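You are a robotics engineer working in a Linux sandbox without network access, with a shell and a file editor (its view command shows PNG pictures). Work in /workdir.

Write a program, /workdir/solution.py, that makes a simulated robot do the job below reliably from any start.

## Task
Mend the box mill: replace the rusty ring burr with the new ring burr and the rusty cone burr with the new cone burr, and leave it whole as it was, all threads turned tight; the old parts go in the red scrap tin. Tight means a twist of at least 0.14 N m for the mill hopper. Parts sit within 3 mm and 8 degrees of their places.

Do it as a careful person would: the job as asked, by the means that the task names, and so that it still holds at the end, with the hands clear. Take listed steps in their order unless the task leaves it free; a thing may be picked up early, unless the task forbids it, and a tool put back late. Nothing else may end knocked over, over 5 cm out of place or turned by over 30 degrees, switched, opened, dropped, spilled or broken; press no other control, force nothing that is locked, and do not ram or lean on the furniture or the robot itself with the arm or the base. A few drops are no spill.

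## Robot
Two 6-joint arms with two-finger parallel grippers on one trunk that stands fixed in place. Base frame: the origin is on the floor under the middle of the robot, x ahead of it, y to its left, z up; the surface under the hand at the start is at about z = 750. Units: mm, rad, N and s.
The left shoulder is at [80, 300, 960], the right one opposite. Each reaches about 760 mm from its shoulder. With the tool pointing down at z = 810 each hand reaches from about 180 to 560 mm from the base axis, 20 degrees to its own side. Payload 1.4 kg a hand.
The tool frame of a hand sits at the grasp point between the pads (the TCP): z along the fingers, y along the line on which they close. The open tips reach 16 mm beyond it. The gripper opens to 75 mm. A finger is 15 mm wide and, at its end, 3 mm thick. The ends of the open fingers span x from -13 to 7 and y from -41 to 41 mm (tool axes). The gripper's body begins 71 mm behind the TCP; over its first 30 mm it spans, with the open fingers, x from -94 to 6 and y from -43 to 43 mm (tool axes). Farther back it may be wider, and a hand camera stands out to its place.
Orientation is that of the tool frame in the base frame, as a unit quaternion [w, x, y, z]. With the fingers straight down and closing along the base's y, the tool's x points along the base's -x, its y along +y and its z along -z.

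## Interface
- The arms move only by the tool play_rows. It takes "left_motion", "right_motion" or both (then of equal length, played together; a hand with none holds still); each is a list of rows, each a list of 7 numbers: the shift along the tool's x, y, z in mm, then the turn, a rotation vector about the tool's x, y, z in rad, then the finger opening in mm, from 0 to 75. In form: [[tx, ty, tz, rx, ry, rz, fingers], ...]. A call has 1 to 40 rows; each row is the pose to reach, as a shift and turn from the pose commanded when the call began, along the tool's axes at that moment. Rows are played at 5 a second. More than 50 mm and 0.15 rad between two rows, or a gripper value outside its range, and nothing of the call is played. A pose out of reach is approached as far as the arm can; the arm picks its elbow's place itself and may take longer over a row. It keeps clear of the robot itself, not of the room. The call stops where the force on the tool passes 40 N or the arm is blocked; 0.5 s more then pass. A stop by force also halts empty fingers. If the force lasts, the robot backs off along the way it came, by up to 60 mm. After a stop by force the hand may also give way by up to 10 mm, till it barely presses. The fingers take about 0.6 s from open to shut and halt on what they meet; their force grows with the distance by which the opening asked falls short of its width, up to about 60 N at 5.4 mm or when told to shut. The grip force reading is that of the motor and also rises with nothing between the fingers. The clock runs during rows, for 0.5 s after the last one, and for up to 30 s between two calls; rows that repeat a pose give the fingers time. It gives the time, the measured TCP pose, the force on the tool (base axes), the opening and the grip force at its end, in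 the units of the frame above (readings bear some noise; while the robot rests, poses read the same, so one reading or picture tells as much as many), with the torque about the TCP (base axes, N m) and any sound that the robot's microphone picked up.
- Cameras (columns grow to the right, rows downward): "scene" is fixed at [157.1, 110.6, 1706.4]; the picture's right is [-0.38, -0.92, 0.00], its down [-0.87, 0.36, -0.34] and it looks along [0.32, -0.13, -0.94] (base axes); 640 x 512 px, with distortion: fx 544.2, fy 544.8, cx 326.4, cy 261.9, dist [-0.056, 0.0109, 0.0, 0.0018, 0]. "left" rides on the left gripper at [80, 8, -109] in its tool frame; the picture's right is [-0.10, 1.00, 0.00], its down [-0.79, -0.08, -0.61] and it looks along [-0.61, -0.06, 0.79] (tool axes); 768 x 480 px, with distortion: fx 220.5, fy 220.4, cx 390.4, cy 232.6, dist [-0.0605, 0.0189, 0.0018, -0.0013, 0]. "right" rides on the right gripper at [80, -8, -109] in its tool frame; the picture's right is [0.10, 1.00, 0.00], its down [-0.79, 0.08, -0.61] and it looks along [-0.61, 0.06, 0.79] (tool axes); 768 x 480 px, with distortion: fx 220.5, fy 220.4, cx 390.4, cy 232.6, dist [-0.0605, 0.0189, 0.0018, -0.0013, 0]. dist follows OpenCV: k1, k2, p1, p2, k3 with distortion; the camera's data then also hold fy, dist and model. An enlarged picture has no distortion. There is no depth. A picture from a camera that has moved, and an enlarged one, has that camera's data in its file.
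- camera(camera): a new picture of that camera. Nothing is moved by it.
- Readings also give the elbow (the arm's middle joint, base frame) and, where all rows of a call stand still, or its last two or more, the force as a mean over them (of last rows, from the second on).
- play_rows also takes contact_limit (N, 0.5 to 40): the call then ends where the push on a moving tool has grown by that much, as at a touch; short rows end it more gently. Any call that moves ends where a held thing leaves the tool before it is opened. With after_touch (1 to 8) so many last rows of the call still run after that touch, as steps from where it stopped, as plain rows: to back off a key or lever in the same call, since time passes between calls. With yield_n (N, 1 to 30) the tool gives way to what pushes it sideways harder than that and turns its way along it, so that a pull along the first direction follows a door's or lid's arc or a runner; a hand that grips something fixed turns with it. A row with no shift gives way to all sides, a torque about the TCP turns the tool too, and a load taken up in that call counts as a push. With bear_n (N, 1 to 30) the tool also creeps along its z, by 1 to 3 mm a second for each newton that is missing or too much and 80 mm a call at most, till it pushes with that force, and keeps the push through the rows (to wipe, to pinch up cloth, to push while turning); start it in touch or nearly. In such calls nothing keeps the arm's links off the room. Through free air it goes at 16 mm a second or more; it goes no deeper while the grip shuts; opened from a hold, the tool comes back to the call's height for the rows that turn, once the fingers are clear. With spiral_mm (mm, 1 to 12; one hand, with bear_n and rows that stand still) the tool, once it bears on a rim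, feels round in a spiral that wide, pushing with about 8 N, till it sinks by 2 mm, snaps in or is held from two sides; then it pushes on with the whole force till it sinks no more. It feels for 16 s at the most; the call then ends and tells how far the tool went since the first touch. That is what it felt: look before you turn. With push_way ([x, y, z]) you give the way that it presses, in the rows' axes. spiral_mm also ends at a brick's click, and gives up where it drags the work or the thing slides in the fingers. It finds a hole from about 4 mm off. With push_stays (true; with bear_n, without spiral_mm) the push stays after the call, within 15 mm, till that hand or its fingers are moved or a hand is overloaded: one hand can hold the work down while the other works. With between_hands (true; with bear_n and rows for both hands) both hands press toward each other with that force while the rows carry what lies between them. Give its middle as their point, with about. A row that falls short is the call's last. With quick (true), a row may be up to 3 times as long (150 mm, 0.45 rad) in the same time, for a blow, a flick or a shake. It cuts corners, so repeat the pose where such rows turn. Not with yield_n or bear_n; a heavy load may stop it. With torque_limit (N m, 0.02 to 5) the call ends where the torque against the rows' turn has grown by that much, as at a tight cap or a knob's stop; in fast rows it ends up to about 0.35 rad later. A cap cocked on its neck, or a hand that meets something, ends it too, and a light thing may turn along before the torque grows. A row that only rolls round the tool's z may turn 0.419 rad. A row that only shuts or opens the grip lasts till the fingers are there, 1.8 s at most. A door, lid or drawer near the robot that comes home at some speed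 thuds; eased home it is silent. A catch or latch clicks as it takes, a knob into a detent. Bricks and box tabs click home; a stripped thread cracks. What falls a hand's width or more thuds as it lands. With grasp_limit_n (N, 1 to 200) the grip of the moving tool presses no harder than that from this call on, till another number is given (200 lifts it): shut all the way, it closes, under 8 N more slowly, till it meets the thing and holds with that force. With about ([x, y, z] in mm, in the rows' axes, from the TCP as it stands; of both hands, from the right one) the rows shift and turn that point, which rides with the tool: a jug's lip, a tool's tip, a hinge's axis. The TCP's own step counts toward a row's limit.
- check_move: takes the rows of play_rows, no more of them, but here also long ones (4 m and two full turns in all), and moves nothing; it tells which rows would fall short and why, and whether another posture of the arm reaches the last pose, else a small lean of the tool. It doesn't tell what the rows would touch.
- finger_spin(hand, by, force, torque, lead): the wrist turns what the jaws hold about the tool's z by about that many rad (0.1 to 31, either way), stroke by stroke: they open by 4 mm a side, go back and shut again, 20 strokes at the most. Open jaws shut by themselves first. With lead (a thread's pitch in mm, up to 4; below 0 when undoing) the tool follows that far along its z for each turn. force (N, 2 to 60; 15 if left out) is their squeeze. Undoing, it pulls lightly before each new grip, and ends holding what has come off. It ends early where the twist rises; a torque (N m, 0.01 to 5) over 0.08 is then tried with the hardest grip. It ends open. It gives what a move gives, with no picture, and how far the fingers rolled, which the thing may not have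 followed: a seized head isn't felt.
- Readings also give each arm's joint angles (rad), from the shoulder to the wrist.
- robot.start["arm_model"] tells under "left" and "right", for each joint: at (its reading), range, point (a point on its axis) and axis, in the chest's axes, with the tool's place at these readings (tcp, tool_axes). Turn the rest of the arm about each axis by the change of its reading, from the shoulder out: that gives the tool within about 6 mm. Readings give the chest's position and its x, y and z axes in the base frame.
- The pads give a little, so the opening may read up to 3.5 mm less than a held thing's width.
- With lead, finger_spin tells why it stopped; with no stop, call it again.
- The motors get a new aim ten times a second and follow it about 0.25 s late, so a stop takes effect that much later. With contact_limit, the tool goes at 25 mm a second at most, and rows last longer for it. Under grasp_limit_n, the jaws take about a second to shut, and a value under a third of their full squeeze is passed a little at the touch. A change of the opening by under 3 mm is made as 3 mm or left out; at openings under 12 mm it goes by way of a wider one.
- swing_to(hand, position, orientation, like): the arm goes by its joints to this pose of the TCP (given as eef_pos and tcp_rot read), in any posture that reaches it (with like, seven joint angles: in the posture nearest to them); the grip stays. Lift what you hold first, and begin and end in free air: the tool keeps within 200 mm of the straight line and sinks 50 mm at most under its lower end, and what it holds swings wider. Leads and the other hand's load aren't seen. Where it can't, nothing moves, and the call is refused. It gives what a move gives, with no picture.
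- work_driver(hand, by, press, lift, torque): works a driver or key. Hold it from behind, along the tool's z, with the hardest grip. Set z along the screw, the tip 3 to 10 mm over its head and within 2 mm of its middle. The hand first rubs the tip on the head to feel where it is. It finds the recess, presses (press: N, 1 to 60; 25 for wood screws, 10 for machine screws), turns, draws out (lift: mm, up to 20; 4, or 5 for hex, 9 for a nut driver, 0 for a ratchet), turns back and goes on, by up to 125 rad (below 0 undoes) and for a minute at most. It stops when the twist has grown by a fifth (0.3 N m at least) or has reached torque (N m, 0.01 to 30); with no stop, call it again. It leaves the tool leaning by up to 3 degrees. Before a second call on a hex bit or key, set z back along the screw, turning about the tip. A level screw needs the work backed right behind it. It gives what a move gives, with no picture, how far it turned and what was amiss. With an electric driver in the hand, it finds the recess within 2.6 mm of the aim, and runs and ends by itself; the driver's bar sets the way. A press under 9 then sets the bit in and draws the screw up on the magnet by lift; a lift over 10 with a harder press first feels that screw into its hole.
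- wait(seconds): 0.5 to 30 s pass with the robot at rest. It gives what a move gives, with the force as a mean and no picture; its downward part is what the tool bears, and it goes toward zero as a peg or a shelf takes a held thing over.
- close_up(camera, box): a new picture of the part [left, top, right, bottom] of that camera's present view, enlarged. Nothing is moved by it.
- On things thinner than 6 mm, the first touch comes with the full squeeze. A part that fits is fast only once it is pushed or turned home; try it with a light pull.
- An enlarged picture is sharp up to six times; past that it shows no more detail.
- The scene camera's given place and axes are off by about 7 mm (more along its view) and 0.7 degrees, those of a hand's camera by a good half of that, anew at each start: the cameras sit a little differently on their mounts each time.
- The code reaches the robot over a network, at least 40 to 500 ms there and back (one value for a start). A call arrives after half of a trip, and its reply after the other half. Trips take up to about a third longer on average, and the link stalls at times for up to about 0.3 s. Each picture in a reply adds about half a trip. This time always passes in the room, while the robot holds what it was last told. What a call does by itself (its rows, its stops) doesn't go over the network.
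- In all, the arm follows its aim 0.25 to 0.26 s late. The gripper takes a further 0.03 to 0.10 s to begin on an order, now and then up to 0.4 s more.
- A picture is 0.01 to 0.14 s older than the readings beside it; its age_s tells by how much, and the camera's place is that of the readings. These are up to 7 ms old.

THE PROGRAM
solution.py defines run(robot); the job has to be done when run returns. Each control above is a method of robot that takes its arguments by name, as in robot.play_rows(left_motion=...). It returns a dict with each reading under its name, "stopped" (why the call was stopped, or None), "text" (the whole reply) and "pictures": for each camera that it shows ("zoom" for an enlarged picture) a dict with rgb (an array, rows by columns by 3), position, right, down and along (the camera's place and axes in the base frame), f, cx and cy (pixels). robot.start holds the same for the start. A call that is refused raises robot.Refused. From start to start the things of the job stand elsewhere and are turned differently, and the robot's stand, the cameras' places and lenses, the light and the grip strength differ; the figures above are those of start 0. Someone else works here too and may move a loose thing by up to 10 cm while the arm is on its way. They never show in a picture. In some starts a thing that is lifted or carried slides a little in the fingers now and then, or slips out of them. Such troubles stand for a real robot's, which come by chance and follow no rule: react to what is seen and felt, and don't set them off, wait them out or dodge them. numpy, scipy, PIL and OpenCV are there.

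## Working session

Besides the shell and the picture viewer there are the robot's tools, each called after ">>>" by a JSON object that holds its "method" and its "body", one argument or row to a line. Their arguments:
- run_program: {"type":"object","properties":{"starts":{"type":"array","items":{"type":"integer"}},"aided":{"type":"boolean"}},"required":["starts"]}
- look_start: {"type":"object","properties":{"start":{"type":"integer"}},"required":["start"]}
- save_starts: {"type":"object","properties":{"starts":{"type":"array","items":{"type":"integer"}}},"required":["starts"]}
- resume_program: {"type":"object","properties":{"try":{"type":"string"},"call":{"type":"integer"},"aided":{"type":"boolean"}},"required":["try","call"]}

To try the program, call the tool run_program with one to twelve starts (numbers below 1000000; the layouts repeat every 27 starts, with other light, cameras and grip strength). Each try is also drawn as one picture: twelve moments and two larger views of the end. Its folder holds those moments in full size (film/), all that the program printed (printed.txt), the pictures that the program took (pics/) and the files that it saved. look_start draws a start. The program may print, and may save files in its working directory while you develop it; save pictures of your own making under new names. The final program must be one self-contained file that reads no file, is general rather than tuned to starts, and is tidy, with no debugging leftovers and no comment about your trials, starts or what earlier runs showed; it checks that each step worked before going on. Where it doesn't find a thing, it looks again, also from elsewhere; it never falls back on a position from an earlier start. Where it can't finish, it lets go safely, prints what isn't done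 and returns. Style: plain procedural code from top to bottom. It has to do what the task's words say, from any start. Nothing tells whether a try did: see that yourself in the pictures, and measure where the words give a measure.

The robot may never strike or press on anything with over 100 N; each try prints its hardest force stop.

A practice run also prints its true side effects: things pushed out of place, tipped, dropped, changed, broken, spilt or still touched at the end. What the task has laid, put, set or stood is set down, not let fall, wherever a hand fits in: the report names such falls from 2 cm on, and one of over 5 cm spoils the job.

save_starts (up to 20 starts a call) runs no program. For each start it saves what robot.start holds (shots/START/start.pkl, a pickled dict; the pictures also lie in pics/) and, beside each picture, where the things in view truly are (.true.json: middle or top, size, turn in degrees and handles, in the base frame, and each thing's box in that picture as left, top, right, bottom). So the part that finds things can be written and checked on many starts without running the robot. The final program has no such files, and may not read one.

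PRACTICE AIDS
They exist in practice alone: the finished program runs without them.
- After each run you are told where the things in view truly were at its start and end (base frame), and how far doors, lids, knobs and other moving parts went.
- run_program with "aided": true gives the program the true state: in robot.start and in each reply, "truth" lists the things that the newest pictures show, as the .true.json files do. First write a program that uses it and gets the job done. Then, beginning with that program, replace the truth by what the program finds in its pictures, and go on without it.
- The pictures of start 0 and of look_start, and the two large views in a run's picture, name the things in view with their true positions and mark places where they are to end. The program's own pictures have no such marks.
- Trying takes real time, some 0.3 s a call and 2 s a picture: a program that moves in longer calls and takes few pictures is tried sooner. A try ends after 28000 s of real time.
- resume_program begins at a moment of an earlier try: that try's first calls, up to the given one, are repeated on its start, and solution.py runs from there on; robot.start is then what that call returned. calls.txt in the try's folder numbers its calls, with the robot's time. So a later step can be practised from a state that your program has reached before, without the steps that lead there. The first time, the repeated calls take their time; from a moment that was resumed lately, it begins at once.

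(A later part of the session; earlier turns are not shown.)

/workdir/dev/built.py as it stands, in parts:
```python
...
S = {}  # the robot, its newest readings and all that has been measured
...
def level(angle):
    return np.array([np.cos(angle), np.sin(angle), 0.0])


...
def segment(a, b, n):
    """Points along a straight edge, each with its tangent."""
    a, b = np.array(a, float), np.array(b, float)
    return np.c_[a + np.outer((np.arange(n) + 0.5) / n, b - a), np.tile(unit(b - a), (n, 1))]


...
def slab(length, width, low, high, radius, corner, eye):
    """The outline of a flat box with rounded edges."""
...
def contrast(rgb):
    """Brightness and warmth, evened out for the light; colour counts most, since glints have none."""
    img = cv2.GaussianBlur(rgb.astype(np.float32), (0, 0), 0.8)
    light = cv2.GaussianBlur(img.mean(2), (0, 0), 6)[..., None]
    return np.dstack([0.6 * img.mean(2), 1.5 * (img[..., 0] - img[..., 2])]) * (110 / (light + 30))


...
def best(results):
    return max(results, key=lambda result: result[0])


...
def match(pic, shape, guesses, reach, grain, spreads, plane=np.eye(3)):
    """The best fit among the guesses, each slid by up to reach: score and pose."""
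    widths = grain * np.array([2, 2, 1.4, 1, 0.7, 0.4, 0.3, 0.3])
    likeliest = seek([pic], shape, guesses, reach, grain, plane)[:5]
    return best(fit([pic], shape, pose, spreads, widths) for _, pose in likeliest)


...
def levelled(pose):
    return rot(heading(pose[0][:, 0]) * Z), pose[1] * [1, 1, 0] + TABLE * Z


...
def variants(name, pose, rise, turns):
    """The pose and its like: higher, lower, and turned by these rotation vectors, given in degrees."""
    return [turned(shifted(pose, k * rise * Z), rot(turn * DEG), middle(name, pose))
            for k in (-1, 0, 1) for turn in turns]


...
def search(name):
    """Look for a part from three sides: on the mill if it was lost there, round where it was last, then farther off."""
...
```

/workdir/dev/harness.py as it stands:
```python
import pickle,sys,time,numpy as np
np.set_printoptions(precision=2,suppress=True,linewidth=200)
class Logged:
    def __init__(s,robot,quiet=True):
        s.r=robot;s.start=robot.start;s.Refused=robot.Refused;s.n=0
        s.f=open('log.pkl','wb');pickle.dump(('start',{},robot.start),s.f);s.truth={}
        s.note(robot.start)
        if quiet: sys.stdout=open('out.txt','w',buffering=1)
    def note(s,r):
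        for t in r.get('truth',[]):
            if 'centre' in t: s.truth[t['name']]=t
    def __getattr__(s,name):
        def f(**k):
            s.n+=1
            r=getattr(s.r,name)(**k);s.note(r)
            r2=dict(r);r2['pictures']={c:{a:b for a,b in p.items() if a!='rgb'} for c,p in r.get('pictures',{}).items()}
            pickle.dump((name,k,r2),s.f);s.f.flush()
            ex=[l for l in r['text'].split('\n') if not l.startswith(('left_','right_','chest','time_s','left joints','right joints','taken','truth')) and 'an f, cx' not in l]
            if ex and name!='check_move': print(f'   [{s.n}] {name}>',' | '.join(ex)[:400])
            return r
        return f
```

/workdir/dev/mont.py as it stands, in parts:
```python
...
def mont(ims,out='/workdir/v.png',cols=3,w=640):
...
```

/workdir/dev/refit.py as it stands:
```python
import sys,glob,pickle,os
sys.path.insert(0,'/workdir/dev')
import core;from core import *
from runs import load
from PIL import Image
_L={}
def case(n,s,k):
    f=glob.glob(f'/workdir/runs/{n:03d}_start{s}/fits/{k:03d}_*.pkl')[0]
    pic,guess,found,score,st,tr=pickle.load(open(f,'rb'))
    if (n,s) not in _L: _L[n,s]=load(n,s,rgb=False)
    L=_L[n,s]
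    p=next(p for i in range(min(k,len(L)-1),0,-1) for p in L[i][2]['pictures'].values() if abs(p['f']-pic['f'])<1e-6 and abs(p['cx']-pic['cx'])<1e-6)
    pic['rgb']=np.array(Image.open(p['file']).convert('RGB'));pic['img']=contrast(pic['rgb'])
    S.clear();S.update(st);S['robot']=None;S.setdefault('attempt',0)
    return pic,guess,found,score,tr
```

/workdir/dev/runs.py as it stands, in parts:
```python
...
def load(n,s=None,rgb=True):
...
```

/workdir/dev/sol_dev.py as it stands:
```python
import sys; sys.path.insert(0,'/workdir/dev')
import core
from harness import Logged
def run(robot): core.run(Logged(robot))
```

View /workdir/v.png

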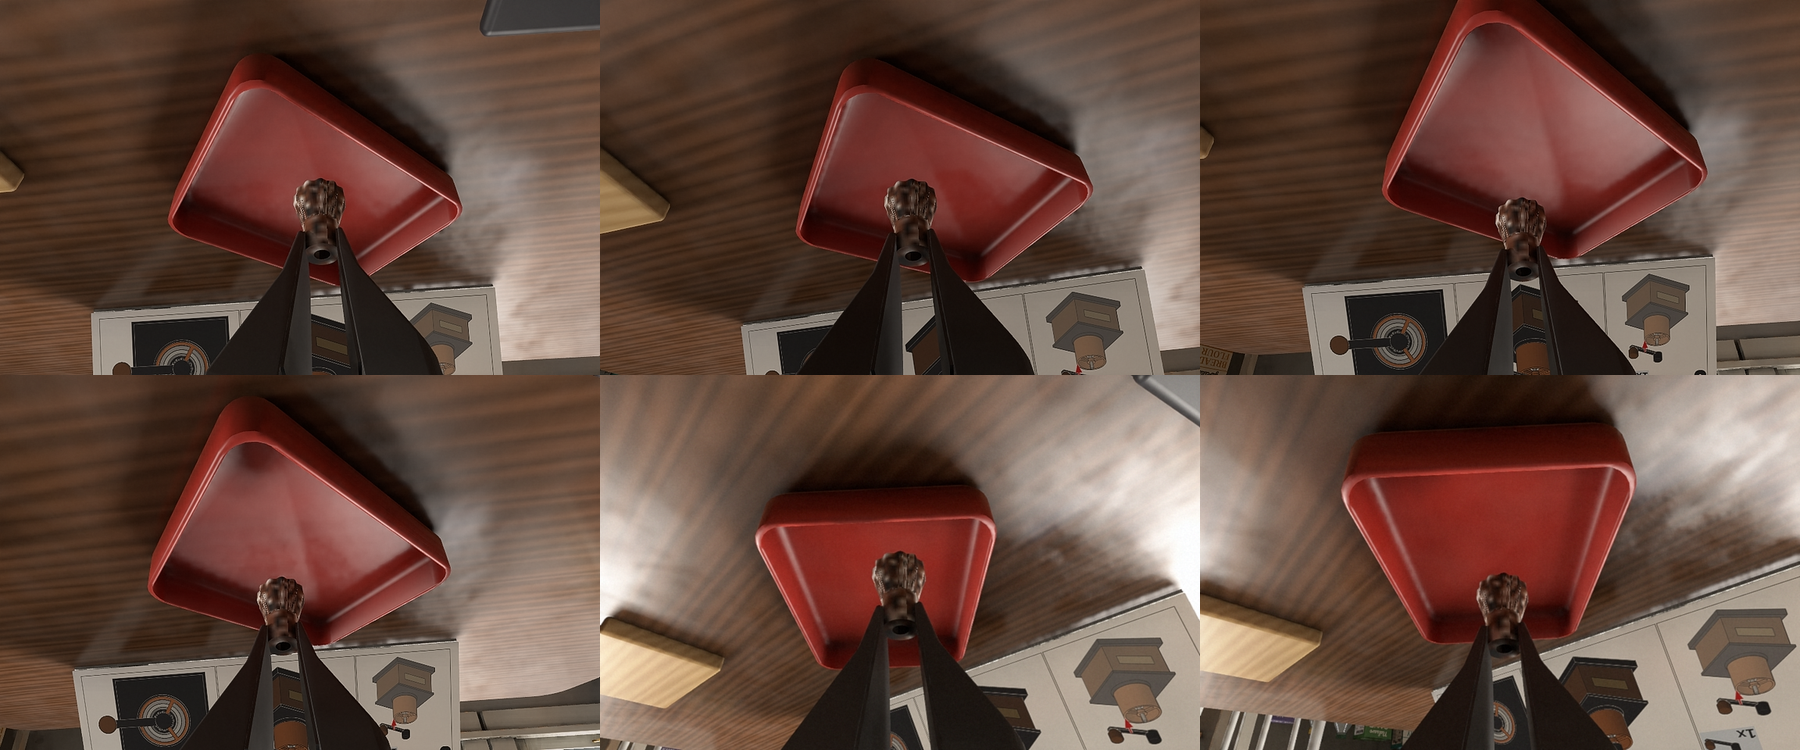

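```bash
cd /workdir; cat dev/core.py | head -70; cat dev/runs.py | head -40; cat dev/dig.sh; ls runs | tail -60 | tr '\n' ' '
```

```text
import glob as _g,os as _o,time as _t
for _f in sorted(_g.glob('/workdir/src/*.py')):
    if not _o.path.basename(_f).startswith('z'): exec(compile(open(_f).read(),_f,'exec'))
np.set_printoptions(precision=2,suppress=True,linewidth=220)
SAVE=[True]
def draw(pic,shape,pose,img=None,col=(0,255,0)):
    im=np.ascontiguousarray(pic['rgb']).copy() if img is None else img
    for u,v in outline(pic,shape,pose)[1]: cv2.circle(im,(int(u*16),int(v*16)),14,col,-1,cv2.LINE_AA,4)
    return im
def _n(): return getattr(S['robot'],'n',0)
def dbg(*a):
    print('[%d]'%_n(),*[np.round(x,2) if isinstance(x,(float,np.floating,np.ndarray)) else x for x in a])
    if a[0]=='=====' and SAVE[0]: keep('s%03d'%_n())
TRUE={'mill':'box mill','tin':'red scrap tin','board':'spares board','crank':'mill crank','hopper':'mill hopper'}
def true(name): return getattr(S['robot'],'truth',{}).get(TRUE.get(name,name+' burr'))
def dbg_fit(tag,name,pic,score,guess,found):
    dbg(' ',tag,name,score,'moved',np.round(gap(guess,found)*[1,1,1,57.3,57.3,57.3],1),'at',np.round(found[1],1))
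    if SAVE[0]:
        import pickle
        _o.makedirs('fits',exist_ok=True);f='fits/%03d_%s_%s'%(_n(),tag,name.replace(' ','_'))
        cv2.imwrite(f+'.jpg',draw(pic,model(name)['edges'],found)[...,::-1])
        pickle.dump(({k:v for k,v in pic.items() if k not in('img','rgb')},guess,found,score,{k:v for k,v in S.items() if k not in('robot','now','views')},dict(getattr(S['robot'],'truth',{}))),open(f+'.pkl','wb'))
def dbg_truth(tag,hand,name):
    P=S['poses'][name];t=true(name);r=S['now'];o=''
    if 'mill' in S['poses'] and norm(in_mill(P)[1][:2])<20:
        a=bearing(hand,P[1]);d=rot(-a*Z)@S['poses']['mill'][0]@in_mill(P)[1];o='in mill %s lean %.1f'%(np.round(d,1),lean(in_mill(P))/DEG)
        m=true('mill');o+=' | mill %s y%s'%(m['centre'],m['yaw']) if m else ''
    else: o='middle %s lean %.0f'%(np.round(middle(name),1),lean(P)/DEG)
    if t: o+=' | true %s y%s t%s'%(t['centre'],t['yaw'],t['tilt'])
    dbg('   ',tag,name,o,'F',r.get(hand+'_contact_force'),'w',opening(hand))
def dbg_plan(name,cost,hand,grip,goal,pose):
    f=lambda T:'%s tilt %.0f q %s'%(np.round(T[1]),np.arccos(min(1,-T[0][2,2]))/DEG,np.round(joints_for(hand,T)[2:],2))
    dbg('PLAN',name,hand,'->',goal,cost,'slant %.0f'%(np.arccos(-grip[0][2,2])/DEG),'| from',f(chain(S['poses'][name],inverse(grip))),'| to',f(chain(pose,inverse(grip))),'lean %.0f'%(lean(pose)/DEG))
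def keep(name):
    import pickle
    _o.makedirs('states',exist_ok=True);pickle.dump({k:v for k,v in S.items() if k not in('robot','now','views')}|{'views':{h:{k:(np.zeros(v.shape,np.uint8) if k=='rgb' else v) for k,v in p.items() if k!='img'} for h,p in S['views'].items()}},open('states/'+name+'.pkl','wb'))
def restore(robot,path):
    import pickle
    S.clear();S.update(pickle.load(open(path,'rb')));S['robot']=robot;S['now']=robot.start
def between(a, b):
    axis = np.cross(a, b)
    return rot(unit(axis) * np.arctan2(norm(axis), a @ b))
import pickle,glob,numpy as np
from PIL import Image
def folder(n,s=None): return sorted(glob.glob(f'/workdir/runs/{int(n):03d}_start'+('*' if s is None else str(s))))[0]
def load(n,s=None,rgb=True):
    d=folder(n,s);L=[]
    with open(d+'/log.pkl','rb') as f:
        while True:
            try: L.append(pickle.load(f))
            except EOFError: break
    fs=[f for f in sorted(glob.glob(d+'/pics/*.png')) if '/000_' not in f]
    fs.sort(key=lambda f:int(f.split('/')[-1].split('_')[0]))
    P=[p for nm,k,r in L[1:] for p in r['pictures'].values()]
    for p,f in zip(P[::-1],fs[::-1]):
        p['file']=f
        if rgb: p['rgb']=np.array(Image.open(f).convert('RGB'))
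    return L
for d in /workdir/runs/0$1_start*; do f=$d/out.txt; [ -f $f ] || f=$d/printed.txt; echo "$(basename $d) | $(grep -E 'FORCED|Trouble|Not done|mended|Error' $f | sed 's/Trouble: //; s/ from the fingers//; s/The mill is mended.*/OK/; s/^\[[0-9]*\] FORCED DROP/DROP/; s/ \[.*//' | cut -c1-48 | tr '\n' ';' | cut -c1-${2:-330})"; done
028_start65 028_start66 028_start68 028_start70 028_start71 028_start73 028_start74 029_start104 029_start105 029_start106 029_start107 029_start83 029_start84 029_start85 029_start86 029_start89 029_start91 029_start94 029_start96 030_start111 030_start112 030_start114 030_start115 030_start117 030_start119 030_start120 030_start122 030_start126 030_start127 030_start128 030_start129 031_start111 032_start115 033_start120 034_start129 035_start127 036_start135 036_start136 036_start137 036_start138 036_start139 036_start140 036_start141 036_start142 036_start143 036_start144 036_start145 036_start146 037_start147 037_start148 037_start149 037_start150 037_start151 037_start152 037_start153 037_start154 037_start155 037_start156 037_start157 037_start158 
```

```bash
cd /workdir; grep -n "dbg_fit" src/*.py; for f in runs/02[89]_*/ runs/030_*/; do g=$f/out.txt; [ -f $g ] || g=$f/printed.txt; grep -H -E "^\[[0-9]+\] +(measure|meas|fine|sight)[a-z]* tin" $g; done | awk '{print $0}' | sed 's/runs\///; s/\/\/[a-z]*.txt//' | sort -k4,4n | head -40
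```

```text
src/g_see.py:58:    dbg_fit('rough', name, pic, score, pose, found)
src/g_see.py:74:    dbg_fit('measure', name, pic, score, pose, found)
src/g_see.py:98:    dbg_fit('held', name, pic, score, pose, found)
src/j_run.py:43:    dbg_fit('study', 'crank', pic, score, hub, pose)
029_start91:[201]   measure tin 0.59 moved [-1.8 -2.1  2.2  0.   0.4  1. ] at [623.9  12.2 752.2]
029_start106:[162]   measure tin 0.6 moved [-10.2  -1.3   3.3  -0.7   0.   -0.3] at [404.1 -25.1 753.3]
029_start91:[196]   measure tin 0.62 moved [ 3.9 -4.9  0.7 -0.1  0.1 -0.7] at [635.4  -8.1 752.5]
028_start68:[289]   measure tin 0.69 moved [-12.3  -4.4  -0.8  -0.4  -0.1  -1.1] at [538.9   9.7 749.2]
029_start94:[221]   measure tin 0.74 moved [ 0.7  0.   2.3  0.2  0.7 -0.7] at [473.6 -29.9 751.2]
030_start111:[613]   measure tin 0.75 moved [15.4 28.9 -8.4 -0.2 -0.1 -0.2] at [451.4 -37.3 741.6]
028_start66:[251]   measure tin 0.77 moved [-22.5 -19.4   1.8   0.2  -0.1  -0.8] at [479.4 -35.  751.8]
029_start106:[184]   measure tin 0.79 moved [-0.3  0.7  2.2 -0.   0.1  0.7] at [393.5 -32.5 752.9]
029_start106:[167]   measure tin 0.8 moved [-0.1  0.2  0.7 -0.7 -0.4  0.3] at [393.8 -33.2 750.7]
030_start117:[249]   measure tin 0.84 moved [ 0.2  0.8  1.7 -0.3 -0.2  0.3] at [471.4   5.3 751.7]
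028_start71:[265]   measure tin 0.85 moved [-0.2  1.  -0.9 -0.2  0.7 -0.1] at [493.9  19.8 749.9]
029_start83:[195]   measure tin 0.86 moved [-0.8 -0.2 -0.3 -0.6 -0.1 -0. ] at [518.7 124.8 749.7]
028_start66:[290]   measure tin 0.89 moved [-1.9 11.5 -3.6  0.1 -0.2  0.4] at [477.5 -23.5 748.2]
029_start86:[206]   measure tin 0.89 moved [ 2.  -0.3 -0.8 -0.5 -0.1  0.3] at [566.2  89.5 749.2]
029_start86:[224]   measure tin 0.89 moved [-0.1  0.5  0.1  0.1 -0.   0. ] at [566.2  90.  749.3]
030_start119:[294]   measure tin 0.89 moved [ 1.2  1.7  0.2  0.1 -0.4 -0.1] at [485.7  85.5 750.4]
029_start94:[201]   measure tin 0.9 moved [-3.5  2.4 -1.1 -0.3 -0.4  0.5] at [472.9 -29.9 748.9]
030_start127:[316]   measure tin 0.91 moved [ 0.6  1.4  1.1 -0.1  0.1  0. ] at [334.8  36.2 751.1]
028_start55:[305]   measure tin 0.93 moved [-0.1 -0.5  2.2 -0.5 -0.1  0. ] at [504.3  30.2 752.2]
028_start70:[249]   measure tin 0.94 moved [ 2.   1.2  0.1 -0.5 -0.2 -0.2] at [546.8 -53.9 751.1]
029_start91:[207]   measure tin 0.94 moved [-0.2  0.2  3.6 -0.4 -0.4  0.8] at [634.2  -2.7 753.6]
030_start112:[197]   measure tin 0.94 moved [-1.4  1.8 -1.3 -0.3  0.5  0.4] at [ 297.5 -263.9  748.7]
029_start105:[171]   measure tin 0.95 moved [ 0.3  1.9  1.5 -0.8  0.2  0.2] at [613.1  32.3 751.5]
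030_start119:[253]   measure tin 0.95 moved [-1.1  0.6  0.2 -0.5  0.4  0. ] at [484.5  83.8 750.2]
030_start122:[237]   measure tin 0.95 moved [-0.3 -1.4  0.1 -0.2 -0.3 -0.1] at [562.3 -13.9 751.9]
028_start55:[346]   measure tin 0.96 moved [ 0.4  1.   0.3  0.5 -0.1  0.1] at [504.7  31.3 752.5]
028_start71:[228]   measure tin 0.96 moved [-1.2  0.3  0.8 -0.1 -0.6  0.2] at [494.1  18.7 750.8]
029_start83:[213]   measure tin 0.96 moved [ 1.7  0.9  0.7  0.2 -0.   0.2] at [520.4 125.7 750.4]
029_start96:[202]   measure tin 0.96 moved [-1.  -1.3  0.8 -0.1 -0.  -0.2] at [611.2  91.1 750.5]
030_start126:[191]   measure tin 0.96 moved [-1.7  0.3 -0.2 -0.5  0.  -0.1] at [461.5  51.9 749.8]
030_start128:[305]   measure tin 0.96 moved [ 0.4 -0.   0.6 -0.1 -0.1 -0.1] at [477.5  38.6 751. ]
028_start68:[242]   measure tin 0.97 moved [-1.1 -4.   0.4 -0.3 -0.3 -2.7] at [562.7 -14.  750.4]
028_start70:[210]   measure tin 0.97 moved [ 0.4  4.   1.  -0.1 -0.   1.5] at [544.8 -55.1 751. ]
029_start104:[205]   measure tin 0.97 moved [-1.2  0.6  1.2  0.1 -0.2 -0. ] at [633.6  68.6 749.8]
029_start105:[188]   measure tin 0.97 moved [ 1.1 -2.2  0.5  0.4 -0.4  0.1] at [614.1  30.1 752. ]
029_start107:[169]   measure tin 0.97 moved [-1.2  0.9  0.7 -0.4 -0.2  0.1] at [395.1  10.2 750.7]
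029_start91:[179]   measure tin 0.97 moved [ 8.4 -2.3  1.7 -0.4 -0.3  0.2] at [631.6  -3.2 751.7]
030_start122:[219]   measure tin 0.97 moved [ 0.3 -0.5  1.8 -0.   0.1 -0.1] at [562.6 -12.5 751.8]
030_start128:[264]   measure tin 0.97 moved [-0.6 -0.1  0.5 -0.2  0.1  0.1] at [477.   38.7 750.5]
029_start104:[187]   measure tin 0.98 moved [ 1.8  0.2 -1.4 -0.4 -0.   0.1] at [634.8  68.  748.6]
```

```bash
cd /workdir; sed -n 60,80p src/g_see.py; ls runs/0{2,3}*/fits/*_measure_tin.pkl | wc -l; ls runs/0{2,3}*/fits/*_rough_tin.pkl | wc -l; ls -d runs/*/fits | sed 's/_start.*//' | uniq -c; python3 - <<'EOF'
import sys; sys.path.insert(0,'/workdir/dev')
from mont import mont
fs=['029_start91/fits/201','029_start106/fits/162','029_start91/fits/196','028_start68/fits/289','030_start111/fits/613','028_start66/fits/251']
mont(['/workdir/runs/'+f+'_measure_tin.jpg' for f in fs],cols=3,w=600)
EOF
```

```text
def measure(hand, name, pose, reach):
    """A thing's score and pose in a close-up of where it is thought to be."""
    shape = model(name)
    pic = close_up(hand, middle(name, pose), shape['size'] + reach / 2, [name] + riders(name))
    if name in BIG:
        guesses = variants(name, levelled(pose), 5, [-4 * Z, 0 * Z, 4 * Z])
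        score, found = match(pic, shape['edges'], guesses, reach, 1, (4, (0.6, 0.6, 3)))
    else:
        spreads = (4, 4, 2), (4, 4, 5 if name == 'crank' else 1e-3)
        score, found = preferring([match(pic, shape['edges'], variants(name, way, 3, [0 * Z]), reach, 0.7, spreads)
                                   for way in either_way_up(name, pose)])
        score *= min(1, in_view(pic, shape['edges'], found) / 0.5)
    dbg_fit('measure', name, pic, score, pose, found)
    return score, found


def sight(hand, name, reach):
    """Make sure that a thing is where it is thought to be, and take its pose anew."""
    score, pose = measure(hand, name, S['poses'][name], reach)
62
182
      3 runs/023
      3 runs/024
      3 runs/025
      6 runs/026
     12 runs/027
     12 runs/028
     12 runs/029
     12 runs/030
      1 runs/031
      1 runs/032
      1 runs/033
      1 runs/034
      1 runs/035
```

View /workdir/v.png

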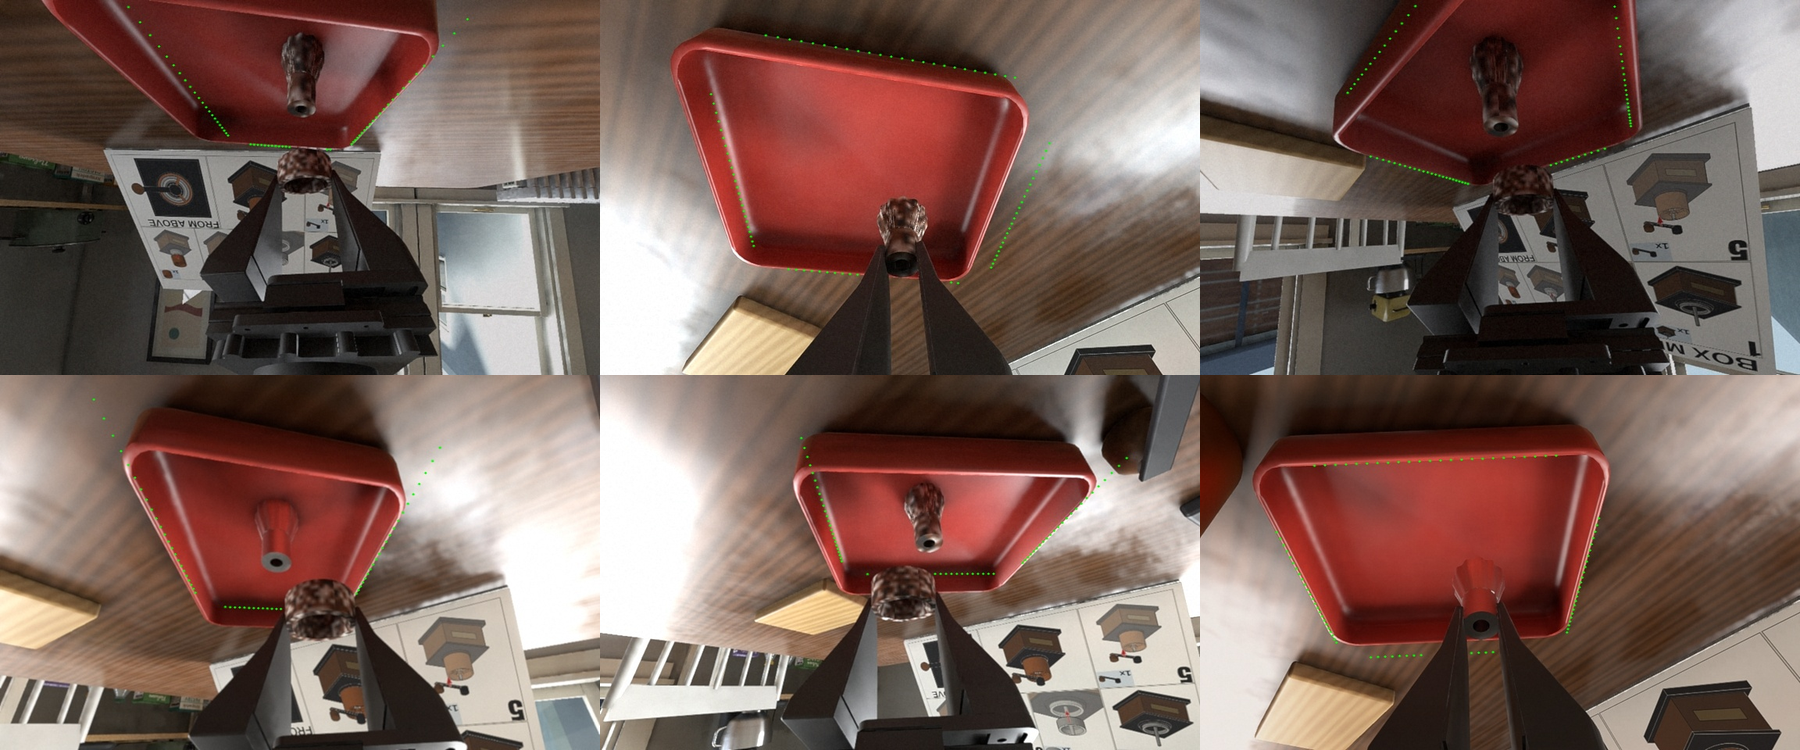

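```bash
cd /workdir; cat > dev/tin_eval.py <<'EOF'
import sys,glob,re,pickle
sys.path.insert(0,'/workdir/dev')
from refit import *
cases=[]
for f in sorted(glob.glob('/workdir/runs/0[23]*/fits/*_measure_tin.pkl')):
    n,s,k=map(int,re.search(r'/(\d+)_start(\d+)/fits/(\d+)_',f).groups())
    try: pic,guess,found,score,tr=case(n,s,k)
    except Exception as e: print('skip',f,repr(e)[:60]);continue
    pic.pop('img');cases.append((n,s,k,pic,guess,found,score,tr))
pickle.dump(cases,open('/tmp/tin_cases.pkl','wb'));print(len(cases))
EOF
python3 dev/tin_eval.py
```

```text
62
```

```bash
cd /workdir; cat > dev/tin_eval2.py <<'EOF'
import sys,glob,re,pickle,time
sys.path.insert(0,'/workdir/dev')
import core;from core import *
cases=pickle.load(open('/tmp/tin_cases.pkl','rb'))
def rim(inset,z):
    E=[]
    for k in range(4):
        u,v=level(k*np.pi/2),level((k+1)*np.pi/2)
        out,along=(60,75) if k%2 else (75,60)
        c=(out-inset)*u+z*Z
        E.append((u,out,segment(c-(along-16)*v,c+(along-16)*v,24)))
    return E
def with_rim(inset,z):
    def f(eye): return np.vstack([slab(150,120,0,28,2.5,16,eye)]+[e for u,out,e in rim(inset,z) if eye@u>out])
    return f
old=lambda eye: slab(150,120,0,28,2.5,16,eye)
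def m(pic,edges,guess,reaches):
    g=variants('tin',levelled(guess),5,[-4*Z,0*Z,4*Z])
    return best(match(pic,edges,g,r,1,(4,(0.6,0.6,3))) for r in reaches)
S['poses']={}
if __name__=='__main__':
  for n,s,k,pic,guess,found,score,tr in cases:
    pic['img']=contrast(pic['rgb']);t=tr.get('red scrap tin')
    o=[]
    for edges,reaches in ((old,(32,)),(old,(32,6)),(with_rim(4,27),(32,)),(with_rim(4,27),(32,6))):
        sc,p=m(pic,edges,guess,reaches)
        o.append('%.2f %s'%(sc,np.round(p[1]-guess[1]).astype(int)))
    print(n,s,k,'true',None if not t else np.round(np.array(t['centre'][:2])-guess[1][:2]),' | '.join(o),flush=True)
EOF
python3 dev/tin_eval2.py
```

```text
24 0 204 true [-12.   3.] 0.97 [-1  0  3] | 0.97 [-1  0  3] | 0.76 [-1  0  3] | 0.76 [-1  0  3]
24 0 220 true [-11.   3.] 0.96 [ 0 -1  0] | 0.96 [ 0 -1  0] | 0.80 [-1  1  0] | 0.80 [-1  1  0]
24 2 178 true [-0.  3.] 0.97 [ 0  2 -1] | 0.97 [ 0  2 -1] | 0.78 [-1  3 -1] | 0.78 [-1  3 -1]
24 2 193 true [-0.  1.] 0.96 [-1  0  0] | 0.96 [-1  0  0] | 0.96 [-1  0  0] | 0.96 [-1  0  0]
24 6 197 true [5. 6.] 0.92 [-2  1  2] | 0.92 [-2  1  2] | 0.74 [-2  2  2] | 0.74 [-2  2  2]
24 6 217 true [7. 5.] 0.98 [0 0 1] | 0.98 [0 0 1] | 0.88 [0 0 0] | 0.88 [0 0 0]
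25 13 115 true [5. 7.] 0.93 [ 0  0 -2] | 0.93 [ 0  0 -2] | 0.72 [-1  0 -2] | 0.72 [-1  0 -2]
25 2 99 true [2. 3.] 0.96 [0 2 0] | 0.96 [0 2 0] | 0.78 [-1  3  0] | 0.78 [-1  3  0]
25 3 142 true [-20.  -3.] 0.91 [2 0 1] | 0.91 [2 0 1] | 0.76 [1 2 1] | 0.76 [1 2 1]
26 31 164 true [ 5. -1.] 0.97 [-1  1 -2] | 0.97 [-1  1 -2] | 0.77 [ 0  0 -4] | 0.77 [ 0  0 -4]
26 31 182 true [ 6. -2.] 0.94 [-1  0 -2] | 0.94 [-1  0 -2] | 0.73 [-1  0 -2] | 0.73 [-1  0 -2]
26 45 171 true [ 5. -7.] 0.94 [0 3 0] | 0.94 [0 3 0] | 0.75 [-2  3  0] | 0.75 [-2  3  0]
26 45 186 true [ 5. -9.] 0.92 [2 0 1] | 0.92 [2 0 1] | 0.92 [2 0 1] | 0.92 [2 0 1]
26 49 197 true [-2.  4.] 0.96 [0 0 1] | 0.96 [0 0 1] | 0.77 [0 0 1] | 0.77 [0 0 1]
26 49 215 true [-2.  4.] 0.95 [ 2  0 -3] | 0.95 [ 2  0 -3] | 0.71 [ 2 -1 -4] | 0.71 [ 2 -1 -4]
26 50 175 true [-12.  -5.] 0.97 [ 2  1 -1] | 0.97 [ 2  1 -1] | 0.69 [ 0  1 -1] | 0.69 [ 0  1 -1]
26 50 193 true [-14.  -6.] 0.94 [-2  1  0] | 0.94 [-2  1  0] | 0.94 [-2  1  0] | 0.94 [-2  1  0]
28 55 305 true [-15.   9.] 0.93 [0 0 2] | 0.93 [0 0 2] | 0.61 [ 0 -1  2] | 0.61 [ 0 -1  2]
28 55 346 true [-15.  10.] 0.96 [0 1 0] | 0.96 [0 1 0] | 0.96 [0 1 0] | 0.96 [0 1 0]
28 66 251 true [-18.  -0.] 0.97 [-30  -8   2] | 0.97 [-30  -8   2] | 0.75 [-30  -8   2] | 0.75 [-30  -8   2]
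28 66 290 true [ 5. 19.] 0.95 [-7 14  0] | 0.95 [-7 14  0] | 0.71 [-1 11 -4] | 0.71 [-1 11 -4]
28 68 242 true [-3.  9.] 0.97 [-1 -4  0] | 0.97 [-1 -4  0] | 0.75 [-1 -4  0] | 0.75 [-1 -4  0]
28 68 289 true [ 10. -15.] 0.68 [-12  -4  -1] | 0.68 [-12  -4  -1] | 0.59 [  1 -16  -2] | 0.59 [  1 -16  -2]
28 70 210 true [6. 8.] 0.97 [0 4 1] | 0.97 [0 4 1] | 0.76 [0 4 1] | 0.76 [0 4 1]
28 70 249 true [5. 4.] 0.94 [2 1 0] | 0.94 [2 1 0] | 0.89 [0 3 0] | 0.89 [0 3 0]
28 71 228 true [ 4. -1.] 0.97 [2 1 0] | 0.97 [2 1 0] | 0.64 [-1  0  1] | 0.64 [-1  0  1]
28 71 265 true [ 5. -2.] 0.95 [ 1  0 -4] | 0.95 [ 1  0 -4] | 0.69 [-3  0 -1] | 0.69 [-3  0 -1]
29 104 187 true [-12.  -7.] 0.98 [ 2  0 -1] | 0.98 [ 2  0 -1] | 0.73 [ 0  0 -1] | 0.73 [ 0  0 -1]
29 104 205 true [-14.  -7.] 0.97 [-1  1  1] | 0.97 [-1  1  1] | 0.85 [-3  1  2] | 0.85 [-3  1  2]
29 105 171 true [ 5. -3.] 0.95 [0 2 2] | 0.95 [0 2 2] | 0.65 [ 2 -1  0] | 0.65 [0 2 2]
29 105 188 true [ 5. -5.] 0.97 [ 1 -2  1] | 0.97 [ 1 -2  1] | 0.82 [-2 -1  2] | 0.82 [-2 -1  2]
29 106 162 true [-10.  -2.] 0.94 [-21  -9   4] | 0.94 [-21  -9   4] | 0.53 [-27  -1   2] | 0.53 [-27  -1   2]
29 106 167 true [10.  7.] 0.91 [-2  0  4] | 0.91 [-2  0  4] | 0.72 [-2  0  4] | 0.72 [-2  0  4]
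29 106 184 true [10.  7.] 0.85 [-1  1  3] | 0.85 [-1  1  3] | 0.67 [-1  1  3] | 0.67 [-1  1  3]
29 107 169 true [14.  4.] 0.97 [-1  1  1] | 0.97 [-1  1  1] | 0.77 [-1  1  1] | 0.77 [-1  1  1]
29 107 186 true [15.  3.] 0.98 [-1  0  1] | 0.98 [-1  0  1] | 0.98 [-1  0  1] | 0.98 [-1  0  1]
29 83 195 true [2. 1.] 0.86 [-1  0  0] | 0.86 [-1  0  0] | 0.70 [ 0  2 -5] | 0.71 [ 0  2 -5]
29 83 213 true [2. 1.] 0.95 [2 1 1] | 0.96 [2 1 1] | 0.95 [2 1 1] | 0.96 [2 1 1]
29 86 206 true [3. 6.] 0.90 [ 3  0 -3] | 0.90 [ 3  0 -3] | 0.71 [ 0  0 -1] | 0.71 [ 0  0 -1]
29 86 224 true [1. 7.] 0.89 [0 1 0] | 0.89 [0 1 0] | 0.75 [-2  2  2] | 0.75 [-2  2  2]
29 89 175 true [11.  2.] 0.99 [-3  1 -2] | 0.99 [-3  1 -2] | 0.90 [-4  1 -2] | 0.90 [-4  1 -2]
29 89 194 true [14.  0.] 0.98 [-1  0  0] | 0.98 [-1  0  0] | 0.76 [-1  0  0] | 0.76 [-1  0  0]
29 91 179 true [-2. -2.] 0.97 [ 8 -2  2] | 0.97 [ 8 -2  2] | 0.76 [ 6 -2  2] | 0.76 [ 6 -2  2]
29 91 196 true [-11.   0.] 0.96 [ 0 -1  3] | 0.96 [ 0 -1  3] | 0.78 [ 0 -1  2] | 0.78 [ 0 -1  2]
29 91 201 true [ -5. -17.] 0.76 [-8 -3  4] | 0.76 [-8 -3  4] | 0.76 [-8 -3  4] | 0.76 [-8 -3  4]
29 91 207 true [-13.  -0.] 0.94 [0 0 4] | 0.94 [0 0 4] | 0.73 [0 0 4] | 0.73 [0 0 4]
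29 94 201 true [1. 7.] 0.90 [-3  2 -1] | 0.90 [-3  2 -1] | 0.74 [-6  4  1] | 0.74 [-6  4  1]
29 94 221 true [4. 5.] 0.91 [ 7 -1  1] | 0.91 [ 7 -1  1] | 0.91 [-2  1  3] | 0.91 [-2  1  3]
29 96 184 true [2. 2.] 0.98 [1 2 0] | 0.98 [1 2 0] | 0.67 [-2  4  1] | 0.67 [-2  4  1]
29 96 202 true [ 1. -0.] 0.97 [-1 -1  1] | 0.97 [-1 -1  1] | 0.84 [-3  0  2] | 0.84 [-3  0  2]
30 111 613 true [6. 5.] 0.75 [15 29 -8] | 0.75 [15 29 -8] | 0.49 [15 19 -1] | 0.49 [15 19 -1]
30 112 197 true [ 4. -0.] 0.94 [-1  2 -1] | 0.94 [-1  2 -1] | 0.75 [-3  1 -1] | 0.75 [-3  1 -1]
30 112 234 true [ 5. -2.] 0.98 [ 1  1 -2] | 0.98 [ 1  1 -2] | 0.76 [ 1  1 -2] | 0.76 [ 1  1 -2]
30 117 249 true [-3. -2.] 0.84 [0 1 2] | 0.84 [0 1 2] | 0.73 [-1  2  2] | 0.73 [-1  2  2]
30 119 253 true [13.  8.] 0.95 [-1  1  0] | 0.95 [-1  1  0] | 0.78 [-2  1  1] | 0.78 [-2  1  1]
30 119 294 true [14.  7.] 0.89 [1 2 0] | 0.90 [1 2 0] | 0.89 [1 2 0] | 0.90 [1 2 0]
30 122 219 true [-1. 11.] 0.97 [ 0 -1  2] | 0.97 [ 0 -1  2] | 0.76 [-1  1  2] | 0.76 [-1  1  2]
30 122 237 true [-2. 12.] 0.95 [ 0 -1  0] | 0.95 [ 0 -1  0] | 0.85 [-2  0  0] | 0.85 [-2  0  0]
30 126 191 true [ 5. -8.] 0.96 [-2  0  0] | 0.96 [-2  0  0] | 0.74 [-2  0  0] | 0.74 [-2  0  0]
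30 127 316 true [-5.  1.] 0.91 [1 1 1] | 0.91 [1 1 1] | 0.73 [1 1 1] | 0.73 [1 1 1]
30 128 264 true [-3.  2.] 0.97 [-1  0  0] | 0.97 [-1  0  0] | 0.82 [-2  1  1] | 0.82 [-2  1  1]
30 128 305 true [-2.  2.] 0.96 [0 0 1] | 0.96 [0 0 1] | 0.84 [-1  1  0] | 0.84 [-1  1  0]
```

```bash
cd /workdir; cp solution.py dev/solution_037.py; cp dev/sol_dev.py solution.py
```

```text
(no output)
```

>>> {"method": "run_program", "body": {
  "starts": [149,150],
  "aided": true
}}

```text
start 149: the program ran to its end; ended at 691 s after 419 calls; force stops 0; side effects: none; picture: runs/038_start149/film.png
truly, at the start (base frame, mm): box mill middle [512.0, 204.0, 826.0], turned -64.0 degrees; new ring burr middle [529.0, -302.0, 776.0], turned -19.0 degrees; new cone burr middle [407.0, -188.0, 759.0], turned -76.0 degrees; mill hopper middle [512.0, 204.0, 860.0], turned -64.0 degrees; mill crank middle [528.0, 173.0, 906.0], turned -64.0 degrees; rusty ring burr middle [512.0, 204.0, 845.0], turned -64.0 degrees; rusty cone burr middle [512.0, 204.0, 852.0], turned -64.0 degrees; red scrap tin top [561.0, -1.0, 754.0], turned -39.0 degrees; spares board middle [488.0, -250.0, 758.0], turned -90.0 degrees; shallow washing basket middle [410.0, 640.0, 772.0], turned 0.0 degrees; blue gym shorts middle [420.0, 648.0, 785.0], its own corners (two of the hem, then the upper outer ends) [[451.0, 691.0, 755.0], [353.0, 671.0, 755.0], [354.0, 709.0, 774.0], [430.0, 758.0, 756.0]], the middle of its top edge [334.0, 646.0, 807.0], 21% lying open; red scrap tin middle [561.0, -1.0, 764.0], turned -39.0 degrees
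truly, at the end (base frame, mm): box mill middle [512.0, 205.0, 826.0], turned -64.0 degrees; new ring burr middle [512.0, 206.0, 845.0], turned 86.0 degrees; new cone burr middle [513.0, 204.0, 852.0], turned 28.0 degrees; mill hopper middle [512.0, 205.0, 860.0], turned 7.0 degrees; mill crank middle [527.0, 174.0, 906.0], turned -64.0 degrees; rusty ring burr middle [566.0, -3.0, 764.0], turned -69.0 degrees; rusty cone burr middle [528.0, 24.0, 771.0], turned -81.0 degrees; red scrap tin top [561.0, -1.0, 754.0], turned -39.0 degrees; blue gym shorts middle [420.0, 648.0, 785.0], its own corners (two of the hem, then the upper outer ends) [[451.0, 691.0, 755.0], [353.0, 671.0, 755.0], [354.0, 709.0, 774.0], [430.0, 758.0, 756.0]], the middle of its top edge [334.0, 646.0, 807.0], 21% lying open; shallow washing basket middle [410.0, 640.0, 772.0], turned 0.0 degrees; spares board middle [488.0, -250.0, 758.0], turned -90.0 degrees

start 150: the program ran to its end; ended at 1003 s after 493 calls; force stops 0; side effects: none; picture: runs/038_start150/film.png
truly, at the start (base frame, mm): box mill middle [444.0, 193.0, 826.0], turned -92.0 degrees; new ring burr middle [497.0, -218.0, 771.0], turned -112.0 degrees; new cone burr middle [502.0, -45.0, 759.0], turned 19.0 degrees; mill hopper middle [444.0, 193.0, 860.0], turned -92.0 degrees; mill crank middle [442.0, 159.0, 906.0], turned -92.0 degrees; rusty ring burr middle [444.0, 193.0, 845.0], turned -92.0 degrees; rusty cone burr middle [444.0, 193.0, 852.0], turned -92.0 degrees; red scrap tin top [613.0, 92.0, 754.0], turned 50.0 degrees; spares board middle [538.0, -150.0, 758.0], turned -90.0 degrees; red scrap tin middle [613.0, 92.0, 764.0], turned 50.0 degrees
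truly, at the end (base frame, mm): box mill middle [443.0, 193.0, 826.0], turned -92.0 degrees; new ring burr middle [443.0, 193.0, 845.0], turned -6.0 degrees; new cone burr middle [443.0, 193.0, 852.0], turned -174.0 degrees; mill hopper middle [443.0, 193.0, 860.0], turned -59.0 degrees; mill crank middle [442.0, 159.0, 906.0], turned -92.0 degrees; rusty ring burr middle [633.0, 122.0, 764.0], turned -53.0 degrees; rusty cone burr middle [607.0, 72.0, 771.0], turned -64.0 degrees; red scrap tin top [613.0, 92.0, 754.0], turned 50.0 degrees; blue gym shorts middle [470.0, 748.0, 785.0], its own corners (two of the hem, then the upper outer ends) [[501.0, 791.0, 755.0], [403.0, 771.0, 755.0], [404.0, 809.0, 774.0], [480.0, 858.0, 756.0]], the middle of its top edge [384.0, 746.0, 807.0], 21% lying open; shallow washing basket middle [460.0, 740.0, 772.0], turned 0.0 degrees; spares board middle [538.0, -150.0, 758.0], turned -90.0 degrees
```

```bash
cd /workdir; cp dev/solution_037.py solution.py; for s in 149 150; do f=runs/038_start$s/out.txt; [ -f $f ] || f=runs/038_start$s/printed.txt; echo == $s; grep -E "Trouble| tin |calib|offsets" $f | cut -c1-200; done
```

```text
== 149
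[3]   spot tin 0.91 1.0 [541.51   2.4  739.98] 3.5
[3]   spot tin 0.52 0.51 [606.03  32.12 723.93] 0.93
[3]   spot tin 0.42 0.0 [429.5  154.74 756.06] 2.07
[3]   spot tin 0.51 0.17 [592.16 136.86 761.23] 2.51
[3]   spot tin 0.53 0.75 [537.88  70.17 748.07] 2.51
[3]   spot tin 0.67 0.74 [530.17  15.83 716.43] 1.72
[4]   rough tin 0.98 moved [-0.6  1.9  0.7  0.1 -0.6  0.1] at [540.9   4.3 740.7]
[12] offsets left [-0.02  0.1   0.05 -0.61 -2.44  1.09] miss 0.05 [512.67 196.19 750.05]
[14] offsets left [ 0.    0.14 -0.05 -0.58 -2.33  1.96] miss 0.42 [513.02 195.76 750.  ]
[16] offsets left [ 0.   -0.17  0.46 -0.93 -2.24  2.78] miss 1.01 [512.74 195.56 750.05]
[18] offsets left [-0.   -0.12  0.43 -0.96 -2.32  2.71] miss 0.96 [512.93 195.14 750.07]
[22] offsets right [-0.04  0.08  0.2   3.2  -2.21  0.83] miss 0.12 [ 476.86 -241.33  749.87]
[29] offsets right [ 0.   -0.05  0.5   2.97 -2.3   3.  ] miss 0.85 [ 475.7  -239.55  750.01]
[36] offsets right [ 0.   -0.39  1.03  2.73 -2.38  3.15] miss 1.0 [ 474.55 -239.89  750.12]
[43] offsets right [ 0.   -0.53  1.22  2.72 -2.3   3.27] miss 1.86 [ 473.15 -240.39  749.97]
[45]   rough tin 0.99 moved [-1.6 20.   5.4 -0.6  0.1  3.9] at [545.   13.2 755.4]
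[225] ===== put the rusty cone burr in the tin 406.2
[225] PLAN rusty cone left -> tin 2.3 slant 20 | from [509. 197. 876.] tilt 20 q [ 1.43  0.75  1.59 -0.1 ] | to [517.  21. 795.] tilt 20 q [ 0.98  0.77  1.61 -0.05] lean 0
[231] PLAN rusty cone left -> tin 0.72 slant 20 | from [508. 195. 954.] tilt 20 q [ 1.14  1.07  1.58 -0.1 ] | to [514.  36. 796.] tilt 20 q [ 1.06  0.74  1.6  -0.07] lean 0
[233]   measure tin 0.49 moved [-9.  -3.3  0.6 -0.2 -0.2 -1.9] at [536.1   9.9 750.6]
Trouble: the tin is not where it was
[236]   spot tin 0.64 0.86 [563.12  -2.73 736.14] 0.69
[236]   spot tin 0.61 0.56 [566.23  10.63 770.23] 1.07
[236]   spot tin 0.58 0.0 [441.47  80.12 733.49] 0.2
[236]   spot tin 0.5 0.21 [600.21 -45.6  752.28] 0.5
[236]   spot tin 0.55 0.01 [708.06  28.39 728.18] 4.7
[236]   spot tin 0.58 0.85 [541.54 -23.48 767.17] 0.74
[237]   rough tin 0.81 moved [  4.4 -15.8 -25.9  -0.2  -0.2  -0. ] at [567.5 -18.5 710.3]
[237] PLAN rusty cone left -> tin 0.68 slant 20 | from [514.  35. 878.] tilt 20 q [ 0.84  1.02  1.61 -0.07] | to [522.  19. 796.] tilt 20 q [ 0.9   0.82  1.61 -0.05] lean 0
[239]   measure tin 0.43 moved [34.6  4.4  0.8 -0.3  0.  -0.1] at [576.8   7.2 750.8]
Trouble: the tin is not where it was
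[241]   spot tin 0.98 0.87 [561.39 -14.47 751.51] 0.33
[241]   spot tin 0.67 0.0 [438.64  88.09 750.98] 0.56
[241]   spot tin 0.26 0.0 [ 682.97 -169.43  749.76] 0.17
[241]   spot tin 0.39 0.0 [686.66  39.09 745.11] 3.74
[241]   spot tin 0.6 0.35 [579.69 -29.79 751.98] 0.66
[241]   spot tin 0.3 0.0 [618.63 103.71 754.37] 1.21
[242]   rough tin 0.98 moved [ 0.2  0.1  0.2 -0.3  0.   0. ] at [561.6 -14.4 751.8]
[242] PLAN rusty cone left -> tin 0.9 slant 20 | from [523.  20. 878.] tilt 20 q [ 0.63  1.12  1.61 -0.05] | to [524.  16. 796.] tilt 20 q [ 0.86  0.84  1.61 -0.05] lean 0
[244]   measure tin 0.98 moved [-1.4  0.7  1.1  0.   0.1 -0.1] at [561.6 -14.7 751.1]
[251] ===== put the rusty ring burr in the tin 444.3
[251] PLAN rusty ring left -> tin 2.4 slant 30 | from [509. 196. 861.] tilt 30 q [ 1.71  0.41  1.54 -0.16] | to [557. -13. 781.] tilt 30 q [0.89 0.59 1.67 0.06] lean 0
[259] PLAN rusty ring left -> tin 1.44 slant 30 | from [507. 196. 940.] tilt 29 q [ 1.49  0.72  1.55 -0.16] | to [556. -12. 781.] tilt 30 q [0.9  0.59 1.67 0.06] lean 0
[261]   measure tin 0.93 moved [ 1.3  1.  -0.3 -0.2 -0.6  0.4] at [562.8 -13.7 750.8]
== 150
[3]   spot tin 0.73 0.12 [494.18 153.69 711.99] 1.47
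[3]   spot tin 0.76 0.34 [645.9   62.26 727.43] 1.44
[3]   spot tin 0.76 0.42 [522.62 165.8  753.57] 1.59
[3]   spot tin 0.68 0.0 [515.63  14.74 757.58] 3.31
[3]   spot tin 0.55 0.45 [576.97 110.71 724.82] 0.74
[3]   spot tin 0.51 0.13 [682.76  92.4  722.94] 0.17
[4]   rough tin 0.52 moved [-39.3   5.4   7.    0.5   5.9  -4. ] at [483.3 171.2 760.5]
[5]   rough tin 0.5 moved [-40.9  27.9 -11.9  -0.8   6.1  13.5] at [536.1 138.6 712.9]
[8]   spot tin 0.46 0.0 [465.71  44.25 780.11] 3.08
[8]   spot tin 0.36 0.0 [496.04  -0.77 747.82] 0.9
[8]   spot tin 0.4 0.05 [585.98  64.19 715.47] 1.49
[15]   spot tin 0.88 0.82 [650.94 100.08 734.62] 2.82
[15]   spot tin 0.55 0.0 [503.18 169.01 746.29] 1.2
[15]   spot tin 0.45 0.0 [446.05  69.49 756.84] 2.11
[15]   spot tin 0.51 0.61 [635.43 125.48 699.45] 3.18
[15]   spot tin 0.41 0.0 [538.35 -95.09 784.37] 0.97
[15]   spot tin 0.39 0.64 [547.65  22.01 750.98] 1.77
[16]   rough tin 0.88 moved [-0.2  6.1 -1.  -0.5  1.1 -1.2] at [650.7 106.2 733.7]
[20] offsets left [-0.02  0.28  0.16  0.52  0.19 -0.04] miss 0.03 [439.85 193.12 750.01]
[22] offsets left [-0.01 -0.22  0.77  0.45 -0.   -2.25] miss 1.44 [438.11 195.29 750.12]
[24] offsets left [ 0.   -0.34  0.89  0.37  0.05 -1.54] miss 2.18 [437.6  194.82 750.22]
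[26] offsets left [-0.   -0.46  1.04  0.33 -0.   -1.52] miss 2.57 [437.08 194.31 750.27]
[30] offsets right [-0.09  0.04 -0.26 -0.31  2.4  -2.26] miss 0.13 [ 544.52 -160.42  749.96]
[36] offsets right [-0.01 -0.19  0.14 -0.36  2.62 -1.76] miss 1.21 [ 542.31 -159.55  750.09]
[38] offsets right [-0.   -0.5   0.71 -0.72  2.53 -2.1 ] miss 1.54 [ 541.9  -159.66  750.03]
[45] offsets right [-0.   -0.52  0.71 -0.65  2.5  -2.  ] miss 1.28 [ 541.3  -159.42  749.97]
[48]   rough tin 0.61 moved [-49.7   4.5  15.6   6.8   9.9   0. ] at [589.5  92.9 765.6]
Trouble: the tin is not where it was
[50]   spot tin 0.99 1.01 [612.09  89.7  752.4 ] 0.21
[50]   spot tin 0.51 0.0 [699.9    1.45 770.94] 3.82
[50]   spot tin 0.72 0.78 [576.43 118.45 783.84] 0.59
[50]   spot tin 0.81 0.0 [497.14 162.95 728.65] 0.47
[50]   spot tin 0.36 0.0 [507.07 -22.78 746.32] 0.24
[50]   spot tin 0.48 0.0 [677.87 -50.06 735.96] 0.55
[51]   rough tin 0.99 moved [ 0.3  0.3 -0.   0.5  0.1  0.2] at [612.4  90.  752.4]
[53]   rough tin 0.98 moved [-4.5  1.2  0.9  0.4  0.3 -0.1] at [610.2  89.4 750.9]
[275] ===== put the rusty cone burr in the tin 646.2
[275] PLAN rusty cone left -> tin 2.64 slant 15 | from [434. 195. 877.] tilt 15 q [1.69 0.74 1.59 0.07] | to [580.  94. 796.] tilt 25 q [0.9  0.72 1.73 0.38] lean 10
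Trouble: the rusty cone slipped from the fingers
[299] PLAN rusty cone left -> tin 2.38 slant 20 | from [433. 196. 876.] tilt 20 q [1.8  0.62 1.57 0.02] | to [595.  95. 794.] tilt 30 q [0.93 0.64 1.82 0.48] lean 10
[306] PLAN rusty cone left -> tin 1.09 slant 20 | from [432. 195. 957.] tilt 20 q [1.56 0.93 1.57 0.02] | to [589.  73. 796.] tilt 30 q [0.94 0.6  1.74 0.35] lean 10
[308]   measure tin 0.98 moved [ 1.4  1.9  0.7  0.1 -0.2  0.1] at [611.6  91.3 750.7]
[314] ===== put the rusty ring burr in the tin 734.6
[314] PLAN rusty ring left -> tin 3.15 slant 20 | from [434. 195. 862.] tilt 20 q [ 1.84  0.56  1.54 -0.06] | to [607. 126. 784.] tilt 30 q [ 0.78  0.76  1.22 -0.67] lean 10
[322] PLAN rusty ring left -> tin 2.57 slant 20 | from [435. 196. 946.] tilt 20 q [ 1.6   0.87  1.54 -0.06] | to [620. 123. 787.] tilt 30 q [0.86 0.65 1.79 0.7 ] lean 11
[324]   measure tin 0.99 moved [-1.   0.5  0.1  0.1  0.1 -0.1] at [610.7  91.8 750.8]
```

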